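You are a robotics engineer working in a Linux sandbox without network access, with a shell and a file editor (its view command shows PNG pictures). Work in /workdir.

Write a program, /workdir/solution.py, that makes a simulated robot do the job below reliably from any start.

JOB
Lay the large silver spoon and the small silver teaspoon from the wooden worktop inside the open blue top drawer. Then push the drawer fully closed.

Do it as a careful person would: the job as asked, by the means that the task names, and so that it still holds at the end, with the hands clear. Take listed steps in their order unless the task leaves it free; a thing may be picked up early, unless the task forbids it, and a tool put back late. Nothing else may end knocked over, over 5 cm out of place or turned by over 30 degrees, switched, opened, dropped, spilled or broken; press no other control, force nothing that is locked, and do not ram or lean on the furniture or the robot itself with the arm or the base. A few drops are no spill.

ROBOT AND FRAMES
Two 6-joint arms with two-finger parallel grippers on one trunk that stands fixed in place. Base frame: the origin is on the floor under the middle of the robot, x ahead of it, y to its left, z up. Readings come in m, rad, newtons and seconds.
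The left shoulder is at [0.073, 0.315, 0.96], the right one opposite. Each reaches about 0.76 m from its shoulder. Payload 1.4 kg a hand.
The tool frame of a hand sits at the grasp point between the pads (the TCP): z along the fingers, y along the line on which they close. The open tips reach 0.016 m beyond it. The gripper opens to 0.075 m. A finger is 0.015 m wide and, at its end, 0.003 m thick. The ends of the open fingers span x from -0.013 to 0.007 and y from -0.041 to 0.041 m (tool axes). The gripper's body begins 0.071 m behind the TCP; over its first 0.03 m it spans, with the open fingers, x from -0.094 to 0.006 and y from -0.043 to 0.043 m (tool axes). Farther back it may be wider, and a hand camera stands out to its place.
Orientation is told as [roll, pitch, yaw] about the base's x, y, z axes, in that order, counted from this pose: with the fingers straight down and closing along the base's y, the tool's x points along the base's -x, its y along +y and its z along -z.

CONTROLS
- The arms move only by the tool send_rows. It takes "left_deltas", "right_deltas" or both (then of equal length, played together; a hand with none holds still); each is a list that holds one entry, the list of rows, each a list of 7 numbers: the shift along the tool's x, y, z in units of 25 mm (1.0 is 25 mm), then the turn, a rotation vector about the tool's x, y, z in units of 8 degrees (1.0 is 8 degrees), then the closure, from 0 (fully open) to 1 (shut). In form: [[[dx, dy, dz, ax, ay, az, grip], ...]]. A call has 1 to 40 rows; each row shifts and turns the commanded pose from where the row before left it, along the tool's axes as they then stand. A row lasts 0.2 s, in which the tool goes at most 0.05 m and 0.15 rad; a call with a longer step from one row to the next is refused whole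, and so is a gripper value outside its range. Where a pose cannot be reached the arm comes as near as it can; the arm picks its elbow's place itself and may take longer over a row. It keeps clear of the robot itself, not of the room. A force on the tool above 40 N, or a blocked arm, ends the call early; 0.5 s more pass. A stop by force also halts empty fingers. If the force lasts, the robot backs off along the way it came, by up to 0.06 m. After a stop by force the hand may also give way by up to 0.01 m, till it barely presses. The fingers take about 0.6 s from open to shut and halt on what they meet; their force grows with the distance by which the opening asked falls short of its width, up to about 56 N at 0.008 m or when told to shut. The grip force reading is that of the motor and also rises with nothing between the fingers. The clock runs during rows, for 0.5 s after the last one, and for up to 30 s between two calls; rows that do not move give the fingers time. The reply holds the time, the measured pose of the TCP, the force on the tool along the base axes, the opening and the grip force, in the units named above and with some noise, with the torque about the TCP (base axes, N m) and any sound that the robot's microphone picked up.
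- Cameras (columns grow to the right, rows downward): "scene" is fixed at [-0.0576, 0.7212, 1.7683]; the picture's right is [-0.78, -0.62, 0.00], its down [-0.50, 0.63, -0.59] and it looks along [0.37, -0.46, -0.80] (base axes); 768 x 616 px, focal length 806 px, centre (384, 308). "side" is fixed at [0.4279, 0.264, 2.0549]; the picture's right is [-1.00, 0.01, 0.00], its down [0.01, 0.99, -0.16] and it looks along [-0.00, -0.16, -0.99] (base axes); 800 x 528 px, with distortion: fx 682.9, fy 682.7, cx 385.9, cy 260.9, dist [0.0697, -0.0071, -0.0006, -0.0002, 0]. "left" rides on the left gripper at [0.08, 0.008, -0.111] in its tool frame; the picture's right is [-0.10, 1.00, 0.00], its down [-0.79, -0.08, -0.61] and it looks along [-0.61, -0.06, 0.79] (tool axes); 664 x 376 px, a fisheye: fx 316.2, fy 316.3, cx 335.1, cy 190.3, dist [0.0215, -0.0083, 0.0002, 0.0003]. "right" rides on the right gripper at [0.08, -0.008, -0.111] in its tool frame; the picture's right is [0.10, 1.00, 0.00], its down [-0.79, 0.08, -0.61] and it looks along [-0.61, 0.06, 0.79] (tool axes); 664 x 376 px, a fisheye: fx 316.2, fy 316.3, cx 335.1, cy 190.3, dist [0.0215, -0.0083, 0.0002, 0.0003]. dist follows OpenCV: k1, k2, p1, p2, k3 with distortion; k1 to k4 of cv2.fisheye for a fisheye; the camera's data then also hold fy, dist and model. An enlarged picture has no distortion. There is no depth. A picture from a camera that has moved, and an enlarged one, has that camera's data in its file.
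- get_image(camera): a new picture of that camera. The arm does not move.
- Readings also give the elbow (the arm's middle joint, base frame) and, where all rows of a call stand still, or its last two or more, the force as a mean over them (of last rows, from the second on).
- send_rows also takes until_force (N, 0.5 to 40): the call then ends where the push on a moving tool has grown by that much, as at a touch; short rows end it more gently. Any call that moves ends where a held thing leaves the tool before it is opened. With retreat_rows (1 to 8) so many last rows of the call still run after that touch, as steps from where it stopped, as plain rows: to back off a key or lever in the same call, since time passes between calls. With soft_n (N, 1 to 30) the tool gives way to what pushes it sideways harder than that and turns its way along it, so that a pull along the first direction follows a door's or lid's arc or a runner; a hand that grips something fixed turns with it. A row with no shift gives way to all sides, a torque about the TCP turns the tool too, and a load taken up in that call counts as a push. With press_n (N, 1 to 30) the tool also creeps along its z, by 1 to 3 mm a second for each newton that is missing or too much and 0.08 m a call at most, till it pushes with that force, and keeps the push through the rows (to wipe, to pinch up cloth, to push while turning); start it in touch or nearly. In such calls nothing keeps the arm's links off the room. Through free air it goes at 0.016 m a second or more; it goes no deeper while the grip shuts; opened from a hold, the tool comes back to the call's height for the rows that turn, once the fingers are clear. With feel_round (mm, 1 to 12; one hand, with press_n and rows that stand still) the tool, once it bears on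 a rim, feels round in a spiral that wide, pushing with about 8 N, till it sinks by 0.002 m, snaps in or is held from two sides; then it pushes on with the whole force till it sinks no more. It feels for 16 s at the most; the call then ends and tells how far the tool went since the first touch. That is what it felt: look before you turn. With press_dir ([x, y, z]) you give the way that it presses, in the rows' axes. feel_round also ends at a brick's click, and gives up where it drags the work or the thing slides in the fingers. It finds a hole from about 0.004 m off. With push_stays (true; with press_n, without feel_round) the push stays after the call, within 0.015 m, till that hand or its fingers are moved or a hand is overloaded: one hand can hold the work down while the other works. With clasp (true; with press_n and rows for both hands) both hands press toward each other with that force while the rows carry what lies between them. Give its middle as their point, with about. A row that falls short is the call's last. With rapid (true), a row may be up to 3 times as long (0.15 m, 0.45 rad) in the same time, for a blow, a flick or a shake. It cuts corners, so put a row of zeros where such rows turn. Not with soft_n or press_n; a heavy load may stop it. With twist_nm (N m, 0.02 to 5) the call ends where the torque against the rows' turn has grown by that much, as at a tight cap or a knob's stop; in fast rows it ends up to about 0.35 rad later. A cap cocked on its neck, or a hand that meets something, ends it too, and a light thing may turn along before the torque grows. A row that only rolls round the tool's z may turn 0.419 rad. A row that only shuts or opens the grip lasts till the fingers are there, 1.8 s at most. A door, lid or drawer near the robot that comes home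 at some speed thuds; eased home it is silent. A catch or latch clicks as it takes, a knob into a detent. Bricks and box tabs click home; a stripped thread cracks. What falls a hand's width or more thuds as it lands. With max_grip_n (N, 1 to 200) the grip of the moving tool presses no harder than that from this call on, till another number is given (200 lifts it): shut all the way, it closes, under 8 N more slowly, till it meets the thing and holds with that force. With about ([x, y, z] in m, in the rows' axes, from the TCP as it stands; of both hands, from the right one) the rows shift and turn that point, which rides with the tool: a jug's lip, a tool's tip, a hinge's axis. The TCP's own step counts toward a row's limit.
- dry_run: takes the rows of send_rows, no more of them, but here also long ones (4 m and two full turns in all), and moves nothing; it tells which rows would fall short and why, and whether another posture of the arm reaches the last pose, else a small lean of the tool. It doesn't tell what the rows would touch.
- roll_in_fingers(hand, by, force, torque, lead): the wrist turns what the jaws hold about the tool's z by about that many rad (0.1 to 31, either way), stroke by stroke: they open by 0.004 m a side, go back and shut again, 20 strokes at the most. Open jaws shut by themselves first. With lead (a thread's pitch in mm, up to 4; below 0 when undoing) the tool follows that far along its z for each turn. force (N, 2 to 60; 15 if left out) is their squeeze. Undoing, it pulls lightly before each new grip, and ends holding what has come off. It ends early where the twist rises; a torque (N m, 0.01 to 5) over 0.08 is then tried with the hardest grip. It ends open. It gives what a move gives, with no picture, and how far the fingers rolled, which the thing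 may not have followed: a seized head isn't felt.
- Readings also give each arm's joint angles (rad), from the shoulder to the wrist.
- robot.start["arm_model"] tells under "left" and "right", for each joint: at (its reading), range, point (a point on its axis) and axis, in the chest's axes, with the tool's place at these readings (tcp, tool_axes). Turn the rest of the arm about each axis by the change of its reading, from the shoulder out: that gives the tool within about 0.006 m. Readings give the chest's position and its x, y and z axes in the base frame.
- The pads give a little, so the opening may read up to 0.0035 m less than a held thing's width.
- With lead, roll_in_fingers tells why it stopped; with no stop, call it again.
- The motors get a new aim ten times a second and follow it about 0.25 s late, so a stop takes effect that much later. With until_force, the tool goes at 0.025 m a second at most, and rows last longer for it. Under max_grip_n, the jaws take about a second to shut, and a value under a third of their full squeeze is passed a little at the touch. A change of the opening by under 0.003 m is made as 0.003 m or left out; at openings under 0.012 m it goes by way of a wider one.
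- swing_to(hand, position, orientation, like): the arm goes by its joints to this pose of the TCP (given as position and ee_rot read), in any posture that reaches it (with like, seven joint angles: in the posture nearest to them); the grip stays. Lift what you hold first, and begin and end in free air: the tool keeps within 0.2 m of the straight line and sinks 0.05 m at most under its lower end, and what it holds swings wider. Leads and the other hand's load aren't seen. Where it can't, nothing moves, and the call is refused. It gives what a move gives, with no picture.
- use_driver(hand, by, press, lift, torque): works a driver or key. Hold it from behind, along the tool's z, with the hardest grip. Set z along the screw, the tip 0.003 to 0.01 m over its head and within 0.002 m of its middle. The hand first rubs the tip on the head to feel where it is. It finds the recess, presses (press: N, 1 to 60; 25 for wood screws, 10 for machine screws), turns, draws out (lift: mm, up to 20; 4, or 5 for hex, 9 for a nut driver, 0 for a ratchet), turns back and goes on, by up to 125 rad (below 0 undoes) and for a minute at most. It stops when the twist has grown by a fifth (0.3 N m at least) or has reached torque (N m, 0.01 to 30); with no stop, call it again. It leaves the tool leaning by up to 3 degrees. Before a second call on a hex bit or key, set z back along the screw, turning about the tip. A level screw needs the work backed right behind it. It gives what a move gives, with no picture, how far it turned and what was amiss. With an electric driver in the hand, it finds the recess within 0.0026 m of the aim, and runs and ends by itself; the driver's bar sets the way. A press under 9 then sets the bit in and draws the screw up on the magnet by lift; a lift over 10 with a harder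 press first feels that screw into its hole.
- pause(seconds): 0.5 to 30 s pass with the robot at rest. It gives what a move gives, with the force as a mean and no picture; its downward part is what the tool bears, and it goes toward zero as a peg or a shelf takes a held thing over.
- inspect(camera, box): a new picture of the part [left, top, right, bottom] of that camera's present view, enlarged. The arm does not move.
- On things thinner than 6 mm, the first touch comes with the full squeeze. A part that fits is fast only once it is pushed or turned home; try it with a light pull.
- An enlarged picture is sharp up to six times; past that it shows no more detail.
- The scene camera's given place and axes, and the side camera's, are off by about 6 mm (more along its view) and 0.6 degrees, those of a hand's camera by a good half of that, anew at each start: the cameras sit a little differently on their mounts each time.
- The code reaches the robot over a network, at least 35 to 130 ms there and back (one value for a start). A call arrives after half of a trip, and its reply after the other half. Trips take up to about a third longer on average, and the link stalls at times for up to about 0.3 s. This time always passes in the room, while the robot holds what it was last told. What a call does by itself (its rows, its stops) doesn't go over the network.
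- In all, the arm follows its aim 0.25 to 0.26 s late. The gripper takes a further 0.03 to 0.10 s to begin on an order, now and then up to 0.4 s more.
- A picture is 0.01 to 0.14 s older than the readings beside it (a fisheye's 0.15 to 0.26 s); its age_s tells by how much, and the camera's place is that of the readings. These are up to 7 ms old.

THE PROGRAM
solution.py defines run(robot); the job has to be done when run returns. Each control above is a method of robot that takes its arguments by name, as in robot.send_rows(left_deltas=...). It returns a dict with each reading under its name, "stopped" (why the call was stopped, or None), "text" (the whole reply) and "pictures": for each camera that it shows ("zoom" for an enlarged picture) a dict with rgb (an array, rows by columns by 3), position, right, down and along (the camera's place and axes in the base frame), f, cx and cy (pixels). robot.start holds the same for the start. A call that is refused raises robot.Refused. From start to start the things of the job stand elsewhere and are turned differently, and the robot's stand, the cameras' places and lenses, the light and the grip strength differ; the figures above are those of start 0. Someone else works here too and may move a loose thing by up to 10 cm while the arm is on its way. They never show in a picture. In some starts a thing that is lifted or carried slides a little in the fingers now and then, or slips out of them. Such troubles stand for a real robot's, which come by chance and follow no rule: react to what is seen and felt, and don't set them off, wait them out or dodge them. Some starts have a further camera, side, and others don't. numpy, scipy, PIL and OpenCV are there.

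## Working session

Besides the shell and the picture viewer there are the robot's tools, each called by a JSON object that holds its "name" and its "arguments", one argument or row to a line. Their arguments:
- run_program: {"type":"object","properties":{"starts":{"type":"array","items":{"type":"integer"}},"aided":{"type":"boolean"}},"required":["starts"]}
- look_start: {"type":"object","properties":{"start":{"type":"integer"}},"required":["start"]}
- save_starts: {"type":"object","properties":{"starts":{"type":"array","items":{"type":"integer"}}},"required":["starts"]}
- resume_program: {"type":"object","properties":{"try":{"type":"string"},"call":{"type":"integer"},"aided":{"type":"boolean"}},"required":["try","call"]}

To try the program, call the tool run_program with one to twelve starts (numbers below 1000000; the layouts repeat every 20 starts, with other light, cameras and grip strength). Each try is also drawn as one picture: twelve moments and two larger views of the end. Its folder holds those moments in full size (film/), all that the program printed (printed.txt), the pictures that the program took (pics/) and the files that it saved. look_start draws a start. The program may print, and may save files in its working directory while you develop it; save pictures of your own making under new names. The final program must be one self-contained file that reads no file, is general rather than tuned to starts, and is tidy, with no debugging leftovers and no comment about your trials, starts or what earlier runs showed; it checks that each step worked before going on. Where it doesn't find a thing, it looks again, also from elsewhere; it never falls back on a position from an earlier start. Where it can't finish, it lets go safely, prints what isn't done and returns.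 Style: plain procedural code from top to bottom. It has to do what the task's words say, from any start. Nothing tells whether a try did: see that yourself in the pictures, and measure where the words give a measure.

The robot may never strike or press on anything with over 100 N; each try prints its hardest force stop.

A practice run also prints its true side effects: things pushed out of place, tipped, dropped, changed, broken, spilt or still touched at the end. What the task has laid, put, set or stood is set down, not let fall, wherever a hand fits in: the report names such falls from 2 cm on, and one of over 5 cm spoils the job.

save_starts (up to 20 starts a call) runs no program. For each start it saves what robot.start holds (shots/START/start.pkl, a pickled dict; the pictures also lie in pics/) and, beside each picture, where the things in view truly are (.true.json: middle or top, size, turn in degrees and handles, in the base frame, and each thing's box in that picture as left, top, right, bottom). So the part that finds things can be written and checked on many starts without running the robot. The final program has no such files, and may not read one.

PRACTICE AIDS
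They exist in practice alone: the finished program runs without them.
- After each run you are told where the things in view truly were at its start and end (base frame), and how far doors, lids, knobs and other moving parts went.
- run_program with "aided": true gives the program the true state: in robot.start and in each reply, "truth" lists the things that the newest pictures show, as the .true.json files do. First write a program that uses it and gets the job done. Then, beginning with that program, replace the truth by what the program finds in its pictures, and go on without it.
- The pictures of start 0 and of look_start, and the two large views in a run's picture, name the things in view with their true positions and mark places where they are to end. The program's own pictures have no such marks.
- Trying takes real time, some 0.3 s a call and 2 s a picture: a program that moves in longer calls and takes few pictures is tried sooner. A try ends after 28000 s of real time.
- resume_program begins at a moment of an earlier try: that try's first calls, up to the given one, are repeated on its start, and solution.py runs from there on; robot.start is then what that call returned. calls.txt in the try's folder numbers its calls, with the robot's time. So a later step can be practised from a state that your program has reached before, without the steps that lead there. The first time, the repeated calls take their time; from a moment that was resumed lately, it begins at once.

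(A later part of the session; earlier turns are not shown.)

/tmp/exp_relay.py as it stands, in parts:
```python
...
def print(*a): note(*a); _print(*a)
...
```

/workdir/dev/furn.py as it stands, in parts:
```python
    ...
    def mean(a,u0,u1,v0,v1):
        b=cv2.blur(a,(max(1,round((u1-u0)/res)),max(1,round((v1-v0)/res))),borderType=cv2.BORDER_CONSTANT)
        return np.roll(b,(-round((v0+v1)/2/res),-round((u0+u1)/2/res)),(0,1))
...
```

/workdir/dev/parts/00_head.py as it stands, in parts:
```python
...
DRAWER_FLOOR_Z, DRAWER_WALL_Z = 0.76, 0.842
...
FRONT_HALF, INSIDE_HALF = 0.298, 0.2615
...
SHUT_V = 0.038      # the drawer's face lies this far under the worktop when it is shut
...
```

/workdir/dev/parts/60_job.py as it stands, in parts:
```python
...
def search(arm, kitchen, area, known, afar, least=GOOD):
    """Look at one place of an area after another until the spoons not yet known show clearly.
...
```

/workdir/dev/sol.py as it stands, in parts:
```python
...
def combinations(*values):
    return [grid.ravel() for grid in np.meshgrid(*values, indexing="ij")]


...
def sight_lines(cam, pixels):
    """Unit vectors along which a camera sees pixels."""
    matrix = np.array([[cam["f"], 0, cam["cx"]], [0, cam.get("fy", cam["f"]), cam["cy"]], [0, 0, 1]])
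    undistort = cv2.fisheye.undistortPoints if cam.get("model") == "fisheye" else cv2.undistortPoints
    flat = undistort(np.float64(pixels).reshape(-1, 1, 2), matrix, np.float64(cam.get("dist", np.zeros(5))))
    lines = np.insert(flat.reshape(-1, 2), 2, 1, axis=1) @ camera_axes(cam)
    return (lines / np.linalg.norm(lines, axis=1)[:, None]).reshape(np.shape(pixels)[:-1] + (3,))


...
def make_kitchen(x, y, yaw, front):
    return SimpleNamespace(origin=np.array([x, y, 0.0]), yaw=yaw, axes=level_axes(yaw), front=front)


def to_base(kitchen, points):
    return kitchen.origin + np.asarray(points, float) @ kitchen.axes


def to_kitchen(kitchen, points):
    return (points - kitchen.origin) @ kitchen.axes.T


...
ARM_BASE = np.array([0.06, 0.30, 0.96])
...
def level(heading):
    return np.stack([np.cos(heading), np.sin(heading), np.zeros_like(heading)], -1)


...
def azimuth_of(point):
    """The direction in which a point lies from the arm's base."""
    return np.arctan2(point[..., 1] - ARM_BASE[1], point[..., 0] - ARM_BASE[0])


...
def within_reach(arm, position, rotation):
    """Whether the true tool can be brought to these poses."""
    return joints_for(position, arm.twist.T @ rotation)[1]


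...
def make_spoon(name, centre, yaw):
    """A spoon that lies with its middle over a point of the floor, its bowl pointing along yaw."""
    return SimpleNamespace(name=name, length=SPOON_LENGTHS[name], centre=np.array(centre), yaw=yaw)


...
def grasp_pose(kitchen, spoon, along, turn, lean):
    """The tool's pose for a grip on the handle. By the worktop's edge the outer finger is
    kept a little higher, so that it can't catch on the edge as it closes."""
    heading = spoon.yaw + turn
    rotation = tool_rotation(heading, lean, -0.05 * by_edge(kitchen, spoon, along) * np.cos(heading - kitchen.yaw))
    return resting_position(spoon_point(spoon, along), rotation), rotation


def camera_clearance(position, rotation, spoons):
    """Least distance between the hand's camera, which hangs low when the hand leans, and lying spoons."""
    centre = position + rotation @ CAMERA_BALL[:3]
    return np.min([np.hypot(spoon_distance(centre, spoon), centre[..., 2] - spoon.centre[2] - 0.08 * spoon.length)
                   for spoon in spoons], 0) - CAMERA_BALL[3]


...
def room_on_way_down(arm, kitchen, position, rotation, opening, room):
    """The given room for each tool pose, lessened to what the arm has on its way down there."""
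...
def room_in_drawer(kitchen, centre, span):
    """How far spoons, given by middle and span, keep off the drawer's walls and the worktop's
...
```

```bash
cd /workdir && grep -v '^  #' runs/030_start433/trace.txt | grep -v 'look twist' | grep -v '^FIND [a-z]* *$' | cut -c1-200
```

```text
KITCHEN 0.200 [0.6501 0.1569] -44.5 front -0.281 err [15. -4.] 0.5
KITCHEN 0.045 [0.6006 0.3395] -83.1 front -0.252 err [-149.   90.] -38.1
KITCHEN 0.138 [0.6534 0.1934] -43.9 front -0.289 err [-8. 25.] 1.1
FIND top tea k[-118  126  910] y181.9 s0.61(0.59 0.48 0.68) err[7 9] -0.0 | spo k[-100   69  907] y355.6 s0.61(0.51 0.54 0.69) err[-4 -5] 1.7
PLAN teaspoon cost 19.8 rake a0.33 l36 pull [-0.12 -0.  ]
PLAN spoon cost 5.4 grasp a-0.26 t6 l44 room 0.043 to spo k[  0 -99 760] y354.0
FIND top spo k[-100   71  907] y355.3 s0.66(0.62 0.66 0.67) err[-4 -3] 1.4 | tea k[-116  130  909] y182.0 s0.64(0.56 0.61 0.68) err[5 5] 0.1
PLAN spoon cost 5.9 grasp a-0.26 t9 l42 room 0.041 to spo k[  0 -99 760] y351.0
TRACK hover spo k[-101   68  906] y354.7 s0.53(0.46 0.60 0.50) err[-5 -6] 0.8 step [-1.2 -2.8 -0.8] tip [-0.25  1.4  29.88]
TRACK touch spo k[-102   74  898] y356.5 s0.27(0.25 0.36 0.22) err[-6  0] 2.6 step [-1.   5.9 -1.5] tip [-0.26 -3.82  7.41]
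EVENT grip_spoon True o0.0105 spo k[-95  73 919] y359 t0 tea k[-111  135  917] y182 t0
EVENT set_down True o0.0109 spo k[ 18 -90 770] y355 t1 tea k[-111  135  917] y182 t0
FIND drawer spo k[ 13 -91 763] y356.7 s0.59(0.66 0.41 0.62) err[-5  0] 1.8
FIND top tea k[-119  127  910] y182.2 s0.61(0.59 0.47 0.68) err[8 8] 0.2
PLAN teaspoon cost 17.4 rake a0.33 l36 pull [-0.1  -0.06]
FIND top tea k[-117  127  909] y182.1 s0.62(0.59 0.53 0.67) err[6 8] 0.2
PLAN teaspoon cost 17.4 rake a0.33 l36 pull [-0.1  -0.06]
TRACK hover tea k[-109  124  907] y180.8 s0.60(0.60 0.49 0.63) err[-3 12] -1.1 step [-8.9  3.3 -1.9] tip [ 0.42  0.34 29.17]
TRACK hover tea k[-108  125  907] y182.2 s0.62(0.63 0.50 0.67) err[-3 10] 0.3 step [-0.8 -1.8  0. ] tip [ 0.36  4.34 31.38]
EVENT rake_spoon None o0.0000 spo k[ 19 -91 768] y355 t0 tea k[-162   91  917] y164 t13
FIND top tea k[-170   76  917] y166.4 s0.58(0.48 0.59 0.61) err[ 5 17] 2.5
PLAN teaspoon cost 15.3 rake a0.33 l30 pull [-0.06  0.  ]
FIND top tea k[-166   80  911] y166.8 s0.53(0.56 0.63 0.45) err[ 2 12] 2.9
PLAN teaspoon cost 15.6 rake a0.33 l30 pull [-0.08 -0.  ]
TRACK hover tea k[-167   79  907] y162.8 s0.39(0.56 0.54 0.27) err[ 1 13] -1.1 step [-0.2  1.4 -3.8] tip [ 0.35  6.19 38.25]
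EVENT rake_spoon None o0.0000 spo k[ 19 -91 768] y355 t0 tea k[-160   89  917] y149 t5
FIND top tea k[-160   83  905] y148.9 s0.66(0.68 0.63 0.65) err[-2  5] 0.0
PLAN teaspoon cost 15.8 rake a0.33 l30 pull [-0.08 -0.  ]
FIND top tea k[-163   85  906] y149.0 s0.65(0.67 0.57 0.67) err[1 5] 0.0
PLAN teaspoon cost 15.6 rake a0.33 l30 pull [-0.08 -0.  ]
TRACK hover tea k[-155   84  905] y147.7 s0.63(0.62 0.65 0.61) err[-6  1] -1.2 step [-7.1 -3.6 -1.7] tip [ 0.39  9.79 27.66]
TRACK hover tea k[-153   86  903] y148.2 s0.62(0.62 0.65 0.59) err[-7 -2] -0.7 step [-0.4 -2.8 -2.1] tip [ 0.34  6.72 31.07]
EVENT rake_spoon None o0.0000 spo k[ 19 -91 768] y355 t0 tea k[-225   93  922] y147 t33
FIND top tea k[-227   76  915] y154.9 s0.51(0.42 0.58 0.51) err[-7 16] 2.0
PLAN teaspoon cost 14.7 rake a0.33 l30 pull [-0.06  0.02]
FIND top tea k[-230   77  914] y156.9 s0.50(0.49 0.58 0.46) err[-3 16] 4.0
PLAN teaspoon cost 14.3 rake a0.33 l30 pull [-0.06  0.  ]
TRACK hover tea k[-235   78  912] y158.5 s0.33(0.52 0.58 0.18) err[ 3 17] 5.6 step [ 4.8  0.4 -1.4] tip [ 0.3   2.28 40.04]
EVENT rake_spoon None o0.0000 spo k[ 19 -91 768] y355 t0 tea k[-226   93  917] y153 t13
FIND top tea k[-226   75  915] y154.7 s0.51(0.44 0.55 0.51) err[-7 16] 1.8
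PLAN teaspoon cost 14.7 rake a0.33 l30 pull [-0.06  0.02]
FIND top tea k[-231   76  914] y157.3 s0.49(0.49 0.60 0.42) err[-2 17] 4.4
PLAN teaspoon cost 14.3 rake a0.33 l30 pull [-0.06  0.  ]
TRACK hover tea k[-233   78  912] y157.6 s0.32(0.48 0.60 0.17) err[ 1 16] 4.7 step [ 2.9 -0.9 -1.8] tip [ 0.31  4.77 38.79]
EVENT rake_spoon None o0.0000 spo k[ 19 -91 768] y355 t0 tea k[-226   93  917] y153 t13
FIND top tea k[-226   77  912] y156.2 s0.46(0.47 0.65 0.37) err[-7 14] 3.3
PLAN teaspoon cost 14.4 rake a0.33 l30 pull [-0.06  0.  ]
FIND top tea k[-229   79  910] y157.2 s0.50(0.55 0.62 0.41) err[-3 14] 4.3
PLAN teaspoon cost 14.4 rake a0.33 l30 pull [-0.06  0.  ]
TRACK hover tea k[-230   82  908] y157.9 s0.34(0.55 0.54 0.20) err[ 0 12] 5.0 step [ 2.5 -2.2 -2. ] tip [ 0.31  5.9  39.16]
EVENT rake_spoon None o0.0000 spo k[ 19 -91 768] y355 t0 tea k[-226   93  917] y148 t13
FIND top tea k[-227   76  913] y150.2 s0.49(0.44 0.61 0.44) err[-8 15] 2.3
PLAN teaspoon cost 14.7 rake a0.33 l30 pull [-0.06  0.02]
FIND top tea k[-229   78  912] y151.8 s0.49(0.51 0.61 0.41) err[-4 15] 3.9
PLAN teaspoon cost 14.7 rake a0.33 l30 pull [-0.06  0.02]
TRACK hover tea k[-231   81  909] y152.2 s0.31(0.51 0.55 0.17) err[-1 13] 4.3 step [ 3.  -2.1 -2.6] tip [ 0.31  3.66 43.37]
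EVENT rake_spoon None o0.0000 spo k[ 19 -91 768] y355 t0 tea k[-227   95  917] y144 t13
FIND top tea k[-227   84  907] y147.1 s0.47(0.51 0.66 0.36) err[-6  9] 3.1
PLAN teaspoon cost 14.9 rake a0.33 l30 pull [-0.06  0.02]
FIND top tea k[-229   84  908] y148.4 s0.49(0.56 0.63 0.39) err[-4 11] 4.5
PLAN teaspoon cost 14.7 rake a0.33 l30 pull [-0.06  0.  ]
TRACK hover tea k[-227   86  906] y147.9 s0.39(0.49 0.60 0.27) err[-4  7] 4.0 step [ 0.1 -3.4 -1.8] tip [ 0.33  7.89 41.92]
EVENT rake_spoon None o0.0000 spo k[ 19 -91 768] y355 t0 tea k[-226  100  917] y141 t13
FIND top tea k[-230   91  911] y142.2 s0.49(0.66 0.48 0.40) err[-2 10] 1.3
PLAN teaspoon cost 14.6 rake a0.33 l30 pull [-0.06  0.  ]
FIND top tea k[-229   84  913] y144.8 s0.53(0.51 0.66 0.46) err[-6 15] 3.8
PLAN teaspoon cost 14.8 rake a0.33 l30 pull [-0.06  0.02]
TRACK hover tea k[-231   90  911] y143.8 s0.28(0.46 0.56 0.14) err[-1 11] 2.9 step [ 5.  -3.1 -1.9] tip [ 0.28  7.56 37.38]
TRACK hover tea k[-237   91  912] y143.4 s0.29(0.55 0.55 0.14) err[ 3 14] 2.5 step [4.7 2.4 1.5] tip [ 0.29  2.9  33.96]
EVENT rake_spoon None o0.0000 spo k[ 19 -91 768] y355 t0 tea k[-225  101  917] y140 t13
FIND top tea k[-230   92  911] y140.7 s0.49(0.62 0.47 0.42) err[-2 10] 0.8
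PLAN teaspoon cost 14.6 rake a0.33 l30 pull [-0.06  0.  ]
FIND top tea k[-225   82  911] y145.9 s0.46(0.40 0.61 0.41) err[-11  15] 6.0
PLAN teaspoon cost 14.8 rake a0.33 l30 pull [-0.06  0.02]
TRACK hover tea k[-229   80  913] y147.1 s0.31(0.32 0.40 0.25) err[-8 19] 7.2 step [2.4 3.7 1.9] tip [ 0.31 -1.62 34.81]
EVENT rake_spoon None o0.0000 spo k[ 19 -91 768] y355 t0 tea k[-225  101  917] y140 t13
FIND top tea k[-228   89  909] y143.9 s0.51(0.59 0.66 0.40) err[-4 11] 4.0
PLAN teaspoon cost 14.6 rake a0.33 l30 pull [-0.06  0.  ]
FIND top tea k[-225   91  906] y144.0 s0.51(0.63 0.63 0.39) err[-5  8] 4.0
PLAN teaspoon cost 14.5 rake a0.33 l30 pull [-0.06  0.  ]
TRACK hover tea k[-225   93  905] y144.2 s0.39(0.51 0.59 0.26) err[-4  6] 4.3 step [ 1.2 -2.3 -0.4] tip [ 0.32  5.29 38.93]
EVENT rake_spoon None o0.0000 spo k[ 19 -91 768] y355 t0 tea k[-224  108  917] y137 t13
FIND top tea k[-223   96  907] y140.1 s0.49(0.51 0.65 0.40) err[-7  9] 3.2
PLAN teaspoon cost 14.6 rake a0.33 l30 pull [-0.06  0.  ]
FIND top tea k[-226   95  909] y139.9 s0.52(0.52 0.63 0.46) err[-6 11] 3.0
PLAN teaspoon cost 14.5 rake a0.33 l30 pull [-0.06  0.  ]
TRACK hover tea k[-227   98  909] y141.0 s0.35(0.45 0.59 0.22) err[-3 10] 4.1 step [ 2.7 -1.5 -0.1] tip [ 0.3   4.08 36.24]
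EVENT rake_spoon None o0.0000 spo k[ 19 -91 768] y355 t0 tea k[-223  110  917] y135 t13
FIND top tea k[-224   97  907] y138.6 s0.47(0.45 0.65 0.38) err[-7 10] 3.7
PLAN teaspoon cost 14.6 rake a0.33 l30 pull [-0.06  0.  ]
FIND top tea k[-225   96  910] y139.0 s0.51(0.53 0.51 0.48) err[-7 12] 4.1
PLAN teaspoon cost 14.6 rake a0.33 l30 pull [-0.06  0.  ]
TRACK hover tea k[-228  101  909] y139.5 s0.28(0.51 0.56 0.13) err[-1 10] 4.6 step [ 5.3 -1.6 -0.3] tip [ 0.28  4.66 31.4 ]
EVENT rake_spoon None o0.0000 spo k[ 19 -91 768] y355 t0 tea k[-224  111  917] y131 t13
FIND top tea k[-225   99  909] y134.0 s0.52(0.50 0.68 0.44) err[-8  9] 3.1
PLAN teaspoon cost 8.0 grasp a-0.26 t-9 l46 room 0.047 to tea k[   0 -169  760] y359.0
FIND top tea k[-225  101  910] y132.7 s0.65(0.75 0.72 0.57) err[-7  7] 1.8
PLAN teaspoon cost 8.9 grasp a-0.26 t-12 l44 room 0.043 to tea k[   0 -169  760] y2.0
TRACK hover tea k[-220  101  913] y133.7 s0.47(0.64 0.66 0.33) err[-10   4] 2.8 step [-3.3 -2.8  2.6] tip [-0.26  4.11 25.19]
TRACK touch tea k[-217   98  911] y133.2 s0.40(0.42 0.55 0.31) err[-15   4] 2.2 step [-5.1 -0.5  0.7] tip [-0.2  -0.44  5.19]
TRACK touch tea k[-217   99  913] y132.1 s0.51(0.52 0.60 0.45) err[-14   3] 1.2 step [ 1.5 -0.4  0.1] tip [-0.23 -1.43  5.61]
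EVENT grip_spoon True o0.0012 spo k[ 19 -91 768] y355 t0 tea k[-221  115  922] y131 t91
EVENT set_down False o0.0012 spo k[ 19 -91 768] y355 t0 tea k[-219  116  948] y131 t93
EVENT set_down False o0.0012 spo k[ 19 -91 768] y355 t0 tea k[-227  118  960] y131 t92
FIND top tea k[-231   93  908] y143.1 s0.47(0.47 0.66 0.38) err[-6 10] 3.2
PLAN teaspoon cost 14.5 rake a0.33 l30 pull [-0.06  0.  ]
FIND top tea k[-232   94  908] y142.9 s0.51(0.52 0.64 0.42) err[-6 10] 3.0
PLAN teaspoon cost 14.5 rake a0.33 l30 pull [-0.06  0.  ]
TRACK hover tea k[-231   98  907] y143.9 s0.38(0.53 0.57 0.24) err[-4  7] 4.0 step [ 1.9 -3.7 -1.7] tip [ 0.32  4.33 36.36]
EVENT rake_spoon None o0.0000 spo k[ 19 -91 768] y355 t0 tea k[-227  111  917] y130 t18
FIND top tea k[-229  106  906] y128.6 s0.49(0.63 0.60 0.37) err[-3  4] -1.3
PLAN teaspoon cost 5.2 grasp a-0.26 t-9 l38 room 0.044 to tea k[ -20 -159  760] y359.0
FIND top tea k[-229  108  905] y129.4 s0.58(0.64 0.68 0.50) err[-1  3] -0.5 | spo k[-447  167  913] y285.4 s0.42(0.41 0.56 0.35) err[-373 -380] -69.5
PLAN teaspoon cost 7.1 grasp a-0.26 t-9 l44 room 0.047 to tea k[   0 -169  760] y359.0
TRACK hover tea k[-223  107  907] y128.9 s0.45(0.50 0.55 0.36) err[-5 -1] -1.0 step [-4.1 -3.8  2.7] tip [-0.24  3.03 24.51]
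TRACK touch tea k[-221  106  908] y128.3 s0.22(0.39 0.51 0.09) err[-8 -1] -1.6 step [-2.8 -0.7 -1.8] tip [-0.2  -0.82  7.74]
EVENT grip_spoon True o0.0016 spo k[ 19 -91 768] y355 t0 tea k[-226  113  922] y129 t90
EVENT set_down True o0.0016 spo k[ 19 -91 768] y355 t0 tea k[   0 -163  771] y358 t87
FIND drawer tea k[  -2 -154  760] y12.5 s0.71(0.73 0.71 0.68) err[-2  1] 2.6 | spo k[ 12 -90 764] y356.5 s0.63(0.75 0.55 0.58) err[-7  0] 1.6
The spoon lies in the drawer.
The teaspoon lies in the drawer.
EVENT push_home True o0.0000 spo k[ 25 237 768] y355 t14 tea k[  6 170 767] y10 t13
The drawer is shut.
grip+ set_+ rake rake rake rake rake rake rake rake rake rake rake rake rake grip+ set_- set_- rake grip+ set_+ push+ calls 375 t 672.0
```

```bash
cd /workdir && cat dev/summ.py; ls runs | sed 's/_start.*//' | uniq -c | tr '\n' ' '; echo; python3 - <<'EOF'
import glob,re
for f in sorted(glob.glob('/workdir/runs/0[12]*/trace.txt')+glob.glob('/workdir/runs/03*/trace.txt')):
    L=open(f).read().split('\n')
    ev=[l for l in L if l.startswith('EVENT')]
    for i,l in enumerate(ev):
        if 'set_down False o0.000' in l:
            prev=ev[i-1] if 'grip' in ev[i-1] else None
            if not prev: continue
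            P=lambda s:{m[0]:([int(x) for x in m[1].split()],int(m[2])) for m in re.findall(r'(spo|tea) k\[([^\]]*)\] y(-?\d+)',s)}
            a,b=P(prev),P(l)
            ch=[k for k in b if k in a and sum(abs(x-y) for x,y in zip(a[k][0],b[k][0]))>5]
            nxt=' '.join(e.split()[1][:4]+{'True':'+','False':'-','None':''}[e.split()[2]] for e in ev[i+1:i+7])
            print(f.split('/')[3], [(k,a[k],b[k]) for k in ch], '|', nxt)
EOF
```

```text
import sys,glob,re
for f in sorted(glob.glob('/workdir/runs/%s/trace.txt'%sys.argv[1])):
    L=open(f).read().split('\n'); print('==',f.split('/')[-2], L[-2][:150])
    for l in L:
        if 'stopped' in l or 'reach' in l: print('   ',re.sub(r'lag\[.*?\] F\[.*?\]','',l)[:170])
        m=re.match(r'TRACK (\w+).* s(\d\.\d\d)\(.*err\[(.*?)\]',l)
        if m:
            e=max(abs(int(x)) for x in m.group(3).split()); s=float(m.group(2))
            if (e>20 and s>0.15) or (e<=20 and s<(0.42 if m.group(1)=='hover' else 0.15)): print('   ',l[:150])
        m=re.match(r'EVENT (grip_spoon|set_down|push_home) False',l)
        if m: print('   ',l[:130])
        if l.startswith('FIND'):
            for m in re.finditer(r'(spo|tea) k\[[^\]]*\] y[\d.]+ s[\d.]+\([^)]*\) err\[(.*?)\]',l):
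                if max(abs(int(x)) for x in m.group(2).split())>25: print('    FALSE',l[:12],m.group(0))
      1 002       1 003       1 006       2 007       3 008      10 009       1 010       2 011       1 012       3 013       8 014      10 015       1 016       1 017      12 018      10 020      12 021      12 022      10 023       9 024       1 025       4 027       6 028       2 029      12 030 
015_start206 [('tea', ([-113, 13, 917], 14), ([-76, -129, 767], 214))] | grip+ set_+ push+
015_start216 [('tea', ([-231, 89, 917], 96), ([-238, 83, 917], 97))] | grip+ set_+ rake grip+ set_+ push+
018_start206 [('tea', ([-115, 14, 917], 13), ([-123, 11, 917], 13))] | grip+ set_+ grip- grip+ set_+ push+
018_start230 [('tea', ([-189, 23, 918], 340), ([-154, 54, 917], 9))] | grip+ set_+ rake rake grip+ set_-
018_start230 [('spo', ([-214, 103, 924], 309), ([-212, 112, 919], 321))] | rake grip+ set_- grip+ set_+ push+
018_start230 [('spo', ([-254, 119, 924], 315), ([-7, -113, 772], 214)), ('tea', ([-31, -93, 767], 357), ([-29, -89, 767], 352))] | grip+ set_+ push+
018_start251 [('spo', ([-201, 129, 919], 3), ([-111, -19, 774], 36))] | rake grip+ set_+ push+
020_start243 [('spo', ([-154, 138, 919], 192), ([-156, 133, 919], 192))] | grip+ set_+ push+
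020_start246 [('spo', ([-199, 97, 919], 193), ([-151, 53, 919], 195))] | grip+ set_+ push+
020_start251 [('spo', ([-202, 127, 919], 3), ([-211, 126, 919], 3))] | grip+ set_+ rake rake grip+ set_+
021_start249 [('tea', ([-230, 66, 917], 183), ([-219, 96, 918], 201))] | grip+ set_+ push+
021_start256 [('spo', ([-210, 81, 919], 173), ([-205, 87, 919], 163))] | grip+ set_+ push+
021_start257 [('tea', ([-299, 121, 918], 277), ([-302, 125, 917], 285))] | grip- grip+ set_+ rake grip+ set_-
021_start257 [('spo', ([-181, 67, 919], 9), ([-198, 65, 919], 6))] | grip+ set_+ push+
022_start277 [('tea', ([-335, 112, 917], 277), ([-341, 127, 917], 292))] | grip+ set_- grip- grip+ set_+ rake
022_start277 [('tea', ([-340, 128, 917], 291), ([-338, 133, 917], 290))] | grip- grip+ set_+ rake grip+ set_-
022_start277 [('spo', ([-216, 65, 920], 10), ([-225, 60, 919], 10))] | grip+ set_+ push+
027_start409 [('tea', ([-262, 57, 918], 182), ([-240, 99, 918], 196))] | rake grip+ set_+ grip+ set_+ push+
028_start414 [] | grip+ set_+ grip+ set_+ push+
028_start415 [('spo', ([-162, 54, 919], 359), ([-167, 52, 919], 359))] | grip+ set_+ grip+ set_+ push+
028_start419 [('tea', ([-197, 111, 917], 182), ([-135, 44, 917], 183))] | grip+ set_+ grip+ set_+ push+
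030_start425 [('spo', ([-206, 69, 919], 172), ([-169, 37, 919], 186))] | grip+ set_+ grip+ set_+ push+
030_start436 [('spo', ([-202, 87, 919], 175), ([-150, 68, 919], 188))] | grip+ set_- grip+ set_+ push+
030_start436 [('spo', ([-149, 67, 919], 187), ([-144, 71, 919], 182))] | grip+ set_+ push+
030_start437 [('spo', ([-190, 79, 919], 10), ([-165, -60, 768], 2))] | rake rake rake rake rake rake
```

```bash
cd /workdir && grep -n 'EVENT' runs/030_start433/trace.txt | sed -n '6,8p;16,19p' | cut -c1-80; awk '/EVENT rake_spoon/{c++} c==4' runs/030_start433/trace.txt | grep '^  #' | tail -16 | cut -c1-170; echo; awk '/EVENT grip_spoon True o0.0012/{c=1} c{print; n++} n>16{exit}' runs/030_start433/trace.txt | cut -c1-330
```

```text
168:EVENT rake_spoon None o0.0000 spo k[ 19 -91 768] y355 t0 tea k[-226   93  91
196:EVENT rake_spoon None o0.0000 spo k[ 19 -91 768] y355 t0 tea k[-226   93  91
224:EVENT rake_spoon None o0.0000 spo k[ 19 -91 768] y355 t0 tea k[-226   93  91
460:EVENT grip_spoon True o0.0012 spo k[ 19 -91 768] y355 t0 tea k[-221  115  92
463:EVENT set_down False o0.0012 spo k[ 19 -91 768] y355 t0 tea k[-219  116  948
468:EVENT set_down False o0.0012 spo k[ 19 -91 768] y355 t0 tea k[-227  118  960
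502:EVENT rake_spoon None o0.0000 spo k[ 19 -91 768] y355 t0 tea k[-227  111  91
  #111 get_image {'camera': 'left'}
  #112 travel<fits_in_view<work_on_spoon<lay_spoons t209 p[0.4471, 0.3803, 1.0547] lag[ 3 -3 -2] F[4.9, 0.6, 2.5] o0.0749 g0 
  #113 get_image {'camera': 'left'}
  #114 set_opening<rake_spoon<g<work_on_spoon t215 p[0.4463, 0.3804, 1.0543] lag[ 2 -3 -2] F[4.7, 0.3, 2.4] o0.0000 g35 
  #115 travel<hover_over<rake_spoon<g t217 p[0.5136, 0.4464, 0.979] lag[ 0 -3  4] F[2.2, -0.9, 1.7] o0.0000 g34 
  #116 settle_at<hover_over<rake_spoon<g t218 p[0.5139, 0.4462, 0.9628] lag[ 0 -3  3] F[3.7, 1.0, 2.2] o0.0000 g35 
  #117 shift<settle_at<hover_over<rake_spoon t219 p[0.513, 0.4485, 0.9628] lag[-1 -3  3] F[1.7, -0.8, 1.0] o0.0000 g35 
  #118 get_image {'camera': 'left'}
  #119 settle_at<land<rake_spoon<g t220 p[0.5128, 0.4507, 0.9566] lag[ 0 -2  7] F[-4.7, -1.0, 1.2] o0.0000 g35 
  #120 shift<settle_at<land<rake_spoon t221 p[0.5123, 0.4513, 0.9546] lag[-1 -2  5] F[-1.8, -0.8, 1.0] o0.0000 g35 
  #121 shift<lower_to_touch<land<rake_spoon t222 p[0.5133, 0.4529, 0.9475] lag[ 0 -1  8] F[0.5, -2.2, 1.2] o0.0000 g35 
  #122 shift<lower_to_touch<land<rake_spoon t224 p[0.5134, 0.4527, 0.9372] lag[ 0 -1  8] F[0.6, -0.3, 2.3] o0.0000 g34 
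  #123 shift<lower_to_touch<land<rake_spoon t225 p[0.5135, 0.4531, 0.9248] lag[0 0 5] F[-1.5, -1.3, 0.5] o0.0000 g35 
  #124 shift<lower_to_touch<land<rake_spoon t226 p[0.5137, 0.4529, 0.9197] lag[ 0 -1 10] F[4.2, 0.9, 5.9] o0.0000 g35 
  #125 shift<lower_to_touch<land<rake_spoon t227 p[0.5139, 0.4528, 0.9193] lag[ 0 -1 20] F[1.1, -0.9, 8.3] o0.0000 g34 
  #126 shift<rake_spoon<g<work_on_spoon t229 p[0.4962, 0.4786, 0.9174] lag[ 26 -17  18] F[7.1, -1.6, 3.7] o0.0000 g35 

EVENT grip_spoon True o0.0012 spo k[ 19 -91 768] y355 t0 tea k[-221  115  922] y131 t91
  #302 lift<set_down<g<lay_spoon t522 p[0.5625, 0.371, 0.9645] lag[  0   1 -11] F[-6.4, -0.2, -2.0] o0.0012 g53 left hand out of reach, approached as far as the arm can: row 4 (row 4: joint 4 at its end (1 is at the shoulder); short by 0.015 m and 0.0 rad)
  #303 lift<set_down<g<lay_spoon t523 p[0.5617, 0.3713, 0.9612] lag[ -1   0 -14] F[-3.0, -0.5, -1.4] o0.0012 g53 left hand out of reach, approached as far as the arm can: row 1 (row 1: joint 4 at its end (1 is at the shoulder); short by 0.006 m and 0.0 rad)
EVENT set_down False o0.0012 spo k[ 19 -91 768] y355 t0 tea k[-219  116  948] y131 t93
  #304 lift<set_down<g<lay_spoon t524 p[0.5601, 0.371, 0.9689] lag[-2  0 -6] F[-2.0, -0.9, -1.9] o0.0012 g52 left hand out of reach, approached as far as the arm can: row 1 (row 1: joint 4 at its end (1 is at the shoulder); short by 0.008 m and 0.0 rad)
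  #305 lift<set_down<g<lay_spoon t525 p[0.558, 0.3718, 0.9685] lag[-2  1 -7] F[5.8, -0.1, 0.7] o0.0012 g53 
  #306 set_down<g<lay_spoon<work_on_spoon t533 p[0.557, 0.3768, 0.9771] lag[-1  1  5] F[-2.6, 1.4, 0.0] o0.0012 g53 
  #307 set_down<g<lay_spoon<work_on_spoon t534 p[0.5571, 0.3761, 0.9736] lag[-7  1  4] F[-5.8, 0.8, -1.9] o0.0012 g53 left hand out of reach, approached as far as the arm can: row 1 (row 1: joint 4 at its end (1 is at the shoulder); short by 0.005 m and 0.0 rad)
EVENT set_down False o0.0012 spo k[ 19 -91 768] y355 t0 tea k[-227  118  960] y131 t92
  #308 shift<lower_to_touch<lay_spoon<work_on_spoon t535 p[0.558, 0.3781, 0.9517] lag[  1   2 -12] F[10.8, -0.1, 1.9] o0.0012 g53 
  #309 shift<lower_to_touch<lay_spoon<work_on_spoon t536 p[0.5568, 0.3755, 0.9436] lag[  0  -1 -10] F[13.3, -1.6, 2.2] o0.0012 g53 
  #310 shift<lower_to_touch<lay_spoon<work_on_spoon t537 p[0.5579, 0.3769, 0.9343] lag[ 1  1 -9] F[7.4, -0.5, 0.8] o0.0012 g53 
  #311 shift<lower_to_touch<lay_spoon<work_on_spoon t539 p[0.5597, 0.3786, 0.9297] lag[ 3  3 -4] F[13.7, -1.1, 4.2] o0.0012 g53 
  #312 shift<lower_to_touch<lay_spoon<work_on_spoon t540 p[0.5604, 0.3795, 0.9282] lag[3 3 5] F[9.2, -2.0, 5.3] o0.0012 g53 
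  #313 shift<lower_to_touch<lay_spoon<work_on_spoon t541 p[0.5607, 0.3811, 0.9268] lag[ 4  5 13] F[5.5, -1.3, 6.2] o0.0012 g53 
  #314 shift<lower_to_touch<lay_spoon<work_on_spoon t542 p[0.5612, 0.3818, 0.9255] lag[ 4  6 22] F[-2.5, 0.5, 6.1] o0.0012 g53 
  #315 shift<lower_to_touch<lay_spoon<work_on_spoon t543 p[0.5619, 0.3827, 0.9248] lag[ 5  7 31] F[7.2, -1.3, 10.0] o0.0012 g53 
```

```bash
cd /workdir && ls runs/030_start433/ov_1[0-9]*track.jpg | head -5; cat dev/mont.py; python3 dev/mont.py 2 1300 runs/030_start433/ov_118_track.jpg runs/030_start433/ov_139_track.jpg runs/030_start433/ov_0[67]*_track.jpg 2>&1 | tail -2; ls runs/030_start433/*track.jpg | tr '\n' ' '
```

```text
runs/030_start433/ov_100_track.jpg
runs/030_start433/ov_118_track.jpg
runs/030_start433/ov_137_track.jpg
runs/030_start433/ov_155_track.jpg
runs/030_start433/ov_173_track.jpg
import cv2,numpy as np,sys
def mont(files,out,cols=2,w=664,label=True):
    ims=[]
    for f in files:
        im=cv2.imread(f) if isinstance(f,str) else f
        im=cv2.resize(im,(w,int(round(im.shape[0]*w/im.shape[1]))),interpolation=cv2.INTER_AREA)
        if label and isinstance(f,str): cv2.putText(im,f.split('/')[-1][:-4],(5,18),0,0.55,(0,255,0),1)
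        ims.append(im)
    rows=[]
    for k in range(0,len(ims),cols):
        r=ims[k:k+cols]; h=max(i.shape[0] for i in r)
        r=[cv2.copyMakeBorder(i,0,h-i.shape[0],0,0,0) for i in r]+[np.zeros((h,w,3),np.uint8)]*(cols-len(r))
        rows.append(np.hstack(r))
    cv2.imwrite(out,np.vstack(rows))
if __name__=='__main__':
    mont(sys.argv[3:],'/workdir/dev/a.png',int(sys.argv[1]),int(sys.argv[2]))
                                  ^^^^^^^^
AttributeError: 'NoneType' object has no attribute 'shape'
runs/030_start433/ov_013_track.jpg runs/030_start433/ov_020_track.jpg runs/030_start433/ov_044_track.jpg runs/030_start433/ov_046_track.jpg runs/030_start433/ov_064_track.jpg runs/030_start433/ov_081_track.jpg runs/030_start433/ov_084_track.jpg runs/030_start433/ov_100_track.jpg runs/030_start433/ov_118_track.jpg runs/030_start433/ov_137_track.jpg runs/030_start433/ov_155_track.jpg runs/030_start433/ov_173_track.jpg runs/030_start433/ov_190_track.jpg runs/030_start433/ov_193_track.jpg runs/030_start433/ov_211_track.jpg runs/030_start433/ov_232_track.jpg runs/030_start433/ov_250_track.jpg runs/030_start433/ov_269_track.jpg runs/030_start433/ov_287_track.jpg runs/030_start433/ov_294_track.jpg runs/030_start433/ov_300_track.jpg runs/030_start433/ov_326_track.jpg runs/030_start433/ov_342_track.jpg runs/030_start433/ov_347_track.jpg 
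```

```bash
cd /workdir && python3 dev/mont.py 2 664 runs/030_start433/ov_046_track.jpg runs/030_start433/ov_084_track.jpg runs/030_start433/ov_118_track.jpg runs/030_start433/ov_173_track.jpg
```

```text
(no output)
```

View /workdir/dev/a.png

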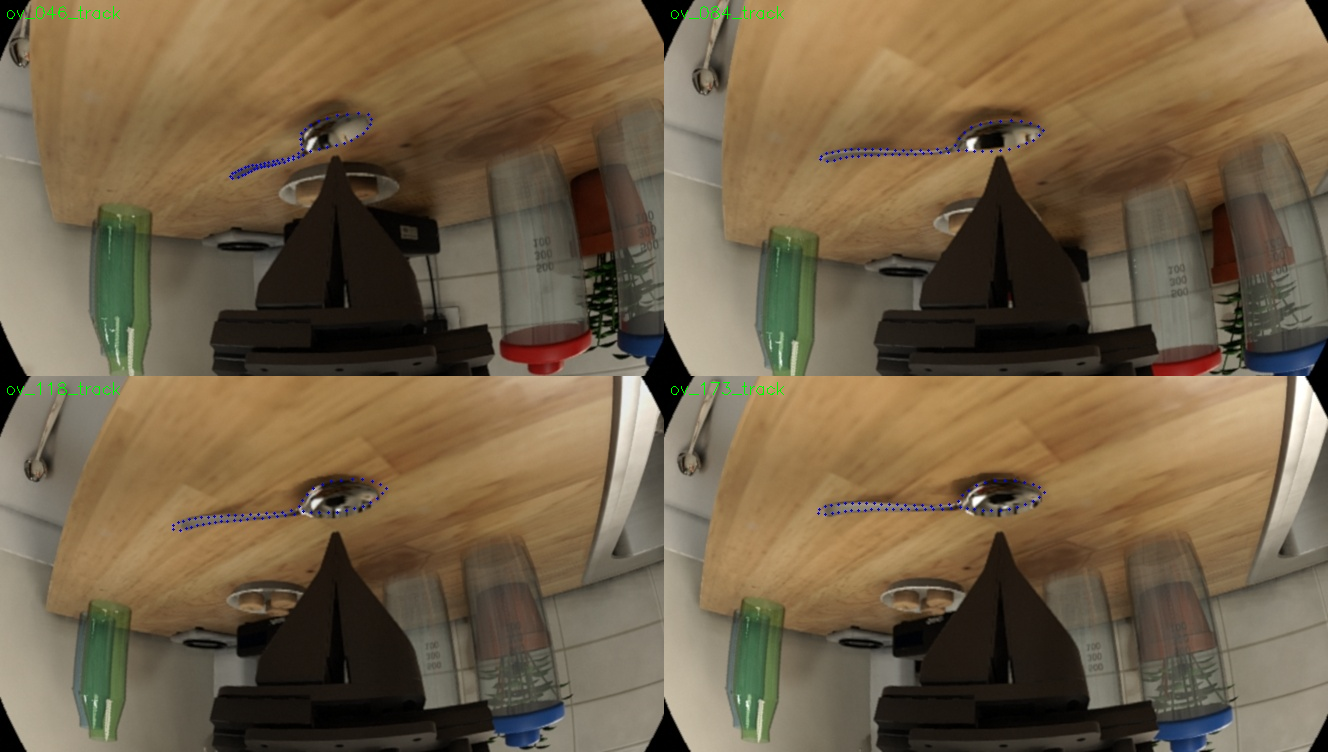

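```bash
cd /workdir/dev && cat > t_fall2.py <<'EOF'
import sys; from sol import *
rng=np.random.default_rng(0)
KS=[(0.64,0.168),(0.64,0.027),(0.71,0.027),(0.675,-0.009),(0.71,-0.044),(0.675,0.097)]
arm=SimpleNamespace(twist=np.eye(3))
def feas(kitchen,spoon,alongs,skews,leans,opening,rolls=(0,),rid=True):
    along, flip, skew, lean = combinations(alongs,[0,np.pi],np.radians(skews),np.radians(leans))
    position, rotation = grasp_pose(kitchen, spoon, along, flip + skew, lean)
    room = camera_clearance(position, rotation, [spoon]) + 0.002
    if rid: room=np.minimum(room, room_in_drawer(kitchen, spoon.centre, spoon.length * level(spoon.yaw)))
    p = room_on_way_down(arm, kitchen, position, rotation, opening, room) > 0.008
    p &= within_reach(arm, position + 0.006 * level(azimuth_of(spoon.centre)), rotation)
    return p.any()
sets={'now':([-0.3,-0.26,-0.22],np.arange(-12,13,6),np.arange(10,47,4),0.14,True),
'norid':([-0.3,-0.26,-0.22],np.arange(-12,13,6),np.arange(10,47,4),0.14,False),
'lean0':([-0.3,-0.26,-0.22],np.arange(-12,13,6),np.arange(-10,47,4),0.14,False),
'along':([-0.42,-0.34,-0.26,-0.18,-0.1,0,0.08],np.arange(-12,13,6),np.arange(10,47,4),0.14,False),
'skew30':([-0.3,-0.26,-0.22],np.arange(-30,31,6),np.arange(10,47,4),0.18,False),
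'al+sk':([-0.42,-0.34,-0.26,-0.18,-0.1,0,0.08],np.arange(-30,31,6),np.arange(10,47,4),0.18,False),
'al+sk45':([-0.42,-0.34,-0.26,-0.18,-0.1,0,0.08],np.arange(-45,46,9),np.arange(10,47,4),0.2,False),
'bowl':([0.33],np.arange(-30,31,10),np.arange(10,47,4),0.32,False)}
res={k:[] for k in sets}; P=[]
for i in range(300):
    k=make_kitchen(*KS[i%len(KS)],np.radians(-45),SHUT_V-0.32)
    name=['spoon','teaspoon'][(i//6)%2]
    while True:
        u,v=rng.uniform(-0.2,0.03),rng.uniform(-0.17,-0.01)
        yaw=rng.choice([0,np.pi])+rng.normal(0,0.7)
        s=make_spoon(name,to_base(k,[u,v,DRAWER_FLOOR_Z]),k.yaw+yaw)
        if abs(u)+abs(np.cos(yaw))*s.length/2<INSIDE_HALF-0.005: break
    P.append((i%len(KS),u,v,yaw))
    for n,(a,sk,l,o,rid) in sets.items(): res[n].append(feas(k,s,a,sk,l,o*s.length,rid=rid))
P=np.array(P)
for n in sets:
    r=np.array(res[n]); print('%-8s %.2f'%(n,r.mean()),' by kitchen',[round(r[P[:,0]==j].mean(),2) for j in range(len(KS))],' by v',[round(r[(P[:,2]>a)&(P[:,2]<=a+0.04)].mean(),2) for a in (-0.17,-0.13,-0.09,-0.05)])
r=np.array(res['al+sk'])|np.array(res['bowl']); print('al+sk|bowl',r.mean())
EOF
time python3 t_fall2.py | sed 's/np.float64//g'
```

```text
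now      0.47  by kitchen [(0.56), (0.62), (0.34), (0.44), (0.22), (0.64)]  by v [(0.8), (0.61), (0.47), (0.03)]
norid    0.54  by kitchen [(0.68), (0.72), (0.34), (0.5), (0.3), (0.7)]  by v [(0.81), (0.61), (0.62), (0.14)]
lean0    0.54  by kitchen [(0.68), (0.72), (0.34), (0.5), (0.3), (0.7)]  by v [(0.81), (0.61), (0.62), (0.14)]
along    0.66  by kitchen [(0.72), (0.72), (0.58), (0.66), (0.5), (0.8)]  by v [(0.85), (0.79), (0.82), (0.22)]
skew30   0.65  by kitchen [(0.78), (0.76), (0.5), (0.62), (0.48), (0.76)]  by v [(0.87), (0.77), (0.75), (0.23)]
al+sk    0.77  by kitchen [(0.8), (0.8), (0.72), (0.78), (0.66), (0.86)]  by v [(0.95), (0.9), (0.91), (0.35)]
al+sk45  0.83  by kitchen [(0.88), (0.86), (0.78), (0.82), (0.7), (0.94)]  by v [(0.96), (0.92), (0.93), (0.53)]
bowl     0.49  by kitchen [(0.54), (0.54), (0.5), (0.42), (0.28), (0.68)]  by v [(0.75), (0.72), (0.47), (0.06)]
al+sk|bowl 0.7966666666666666
real	1m4.625s
user	0m59.230s
sys	0m1.651s
```

```bash
cd /workdir/dev && cat > t_fall3.py <<'EOF'
exec(open('t_fall2.py').read().split("sets={")[0])
for K in [(0.64,0.168),(0.71,0.027),(0.71,-0.044)]:
    k=make_kitchen(*K,np.radians(-45),SHUT_V-0.32); print(K, 'base in kitchen', to_kitchen(k,ARM_BASE).round(2))
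    us=np.arange(-0.2,0.09,0.04)
    print('      ',' '.join('%5.2f   '%u for u in us))
    for v in (-0.04,-0.07,-0.1,-0.13,-0.16,-0.19):
        row=[]
        for u in us:
            n=0
            for j,yaw in enumerate(np.radians(np.arange(0,360,40))):
                s=make_spoon(['spoon','teaspoon'][j%2],to_base(k,[u,v,DRAWER_FLOOR_Z]),k.yaw+yaw)
                n+=feas(k,s,[-0.38,-0.26,-0.14,-0.02,0.08],np.arange(-30,31,10),np.arange(10,47,6),0.14*s.length+0.012)
            row.append('%d (%.2f)'%(n,np.linalg.norm(s.centre-ARM_BASE)))
        print('%5.2f  '%v,' '.join(row))
EOF
time python3 t_fall3.py; python3 - <<'EOF'
import glob,re,numpy as np
R=[]
for f in sorted(glob.glob('/workdir/runs/0[123]*/trace.txt')):
    plan=None
    for l in open(f):
        m=re.match(r'PLAN (\w+) cost \S+ grasp a(\S+) t(\S+) l(\S+) room \S+ to \w+ k\[.*?\] y(\S+)',l)
        if m: plan=(m[1][:3],float(m[3]),float(m[5]))
        if l.startswith('EVENT set_down True') and plan:
            m=re.search(plan[0]+r' k\[[^\]]*\] y(-?\d+)',l)
            if m: R.append((plan[0]=='spo',(plan[1]+90)%180-90,(int(m[1])-plan[2]+180)%360-180))
R=np.array(R)
for sp in (1,0):
  for s in range(-12,13,3):
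    r=R[(R[:,0]==sp)&(R[:,1]==s),2]
    if len(r): print('spoon' if sp else 'tea',s,len(r),'median yaw error',np.median(r))
EOF
```

```text
(0.64, 0.168) base in kitchen [-0.5  -0.32  0.96]
       -0.20    -0.16    -0.12    -0.08    -0.04     0.00     0.04     0.08   
-0.04   0 (0.46) 0 (0.48) 1 (0.51) 1 (0.54) 1 (0.58) 1 (0.61) 1 (0.64) 1 (0.68)
-0.07   1 (0.44) 5 (0.47) 6 (0.50) 6 (0.53) 6 (0.56) 6 (0.60) 6 (0.63) 5 (0.66)
-0.10   3 (0.42) 7 (0.45) 8 (0.48) 8 (0.52) 8 (0.55) 8 (0.58) 8 (0.62) 6 (0.65)
-0.13   4 (0.41) 8 (0.44) 9 (0.47) 9 (0.50) 9 (0.54) 9 (0.57) 9 (0.61) 8 (0.64)
-0.16   3 (0.40) 7 (0.43) 8 (0.46) 8 (0.49) 8 (0.53) 8 (0.56) 8 (0.60) 7 (0.64)
-0.19   0 (0.38) 3 (0.42) 4 (0.45) 4 (0.49) 4 (0.52) 4 (0.56) 4 (0.59) 4 (0.63)
(0.71, 0.027) base in kitchen [-0.65 -0.27  0.96]
       -0.20    -0.16    -0.12    -0.08    -0.04     0.00     0.04     0.08   
-0.04   0 (0.54) 0 (0.58) 1 (0.61) 1 (0.65) 1 (0.68) 0 (0.72) 0 (0.76) 0 (0.79)
-0.07   1 (0.53) 4 (0.57) 5 (0.60) 6 (0.64) 5 (0.67) 4 (0.71) 2 (0.75) 0 (0.78)
-0.10   3 (0.52) 7 (0.56) 8 (0.59) 8 (0.63) 6 (0.67) 6 (0.70) 2 (0.74) 0 (0.78)
-0.13   4 (0.51) 8 (0.55) 9 (0.59) 9 (0.62) 7 (0.66) 6 (0.70) 2 (0.73) 0 (0.77)
-0.16   3 (0.51) 7 (0.54) 8 (0.58) 8 (0.62) 7 (0.65) 5 (0.69) 2 (0.73) 1 (0.77)
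-0.19   0 (0.50) 3 (0.54) 4 (0.57) 4 (0.61) 3 (0.65) 3 (0.69) 1 (0.73) 1 (0.76)
(0.71, -0.044) base in kitchen [-0.7  -0.22  0.96]
       -0.20    -0.16    -0.12    -0.08    -0.04     0.00     0.04     0.08   
-0.04   0 (0.57) 0 (0.60) 1 (0.64) 1 (0.68) 0 (0.71) 0 (0.75) 0 (0.79) 0 (0.83)
-0.07   0 (0.56) 3 (0.60) 5 (0.63) 5 (0.67) 4 (0.71) 2 (0.75) 0 (0.78) 0 (0.82)
-0.10   2 (0.55) 7 (0.59) 8 (0.63) 6 (0.66) 6 (0.70) 2 (0.74) 0 (0.78) 0 (0.82)
-0.13   4 (0.55) 8 (0.58) 9 (0.62) 7 (0.66) 6 (0.70) 3 (0.74) 0 (0.77) 0 (0.81)
-0.16   3 (0.54) 7 (0.58) 7 (0.62) 7 (0.66) 5 (0.69) 2 (0.73) 1 (0.77) 0 (0.81)
-0.19   0 (0.54) 2 (0.58) 3 (0.62) 3 (0.65) 3 (0.69) 1 (0.73) 1 (0.77) 0 (0.81)
spoon -9 1 median yaw error 4.0
spoon -6 1 median yaw error 5.0
spoon 0 35 median yaw error 0.0
spoon 3 14 median yaw error 2.0
spoon 6 14 median yaw error 5.0
spoon 9 7 median yaw error 0.0
spoon 12 2 median yaw error 5.5
tea -9 1 median yaw error -1.0
tea -3 3 median yaw error -2.0
tea 0 47 median yaw error -1.0
tea 3 23 median yaw error 2.0
tea 9 3 median yaw error 7.0
tea 12 1 median yaw error 1.0
real	0m20.427s
user	0m18.531s
sys	0m0.588s
```

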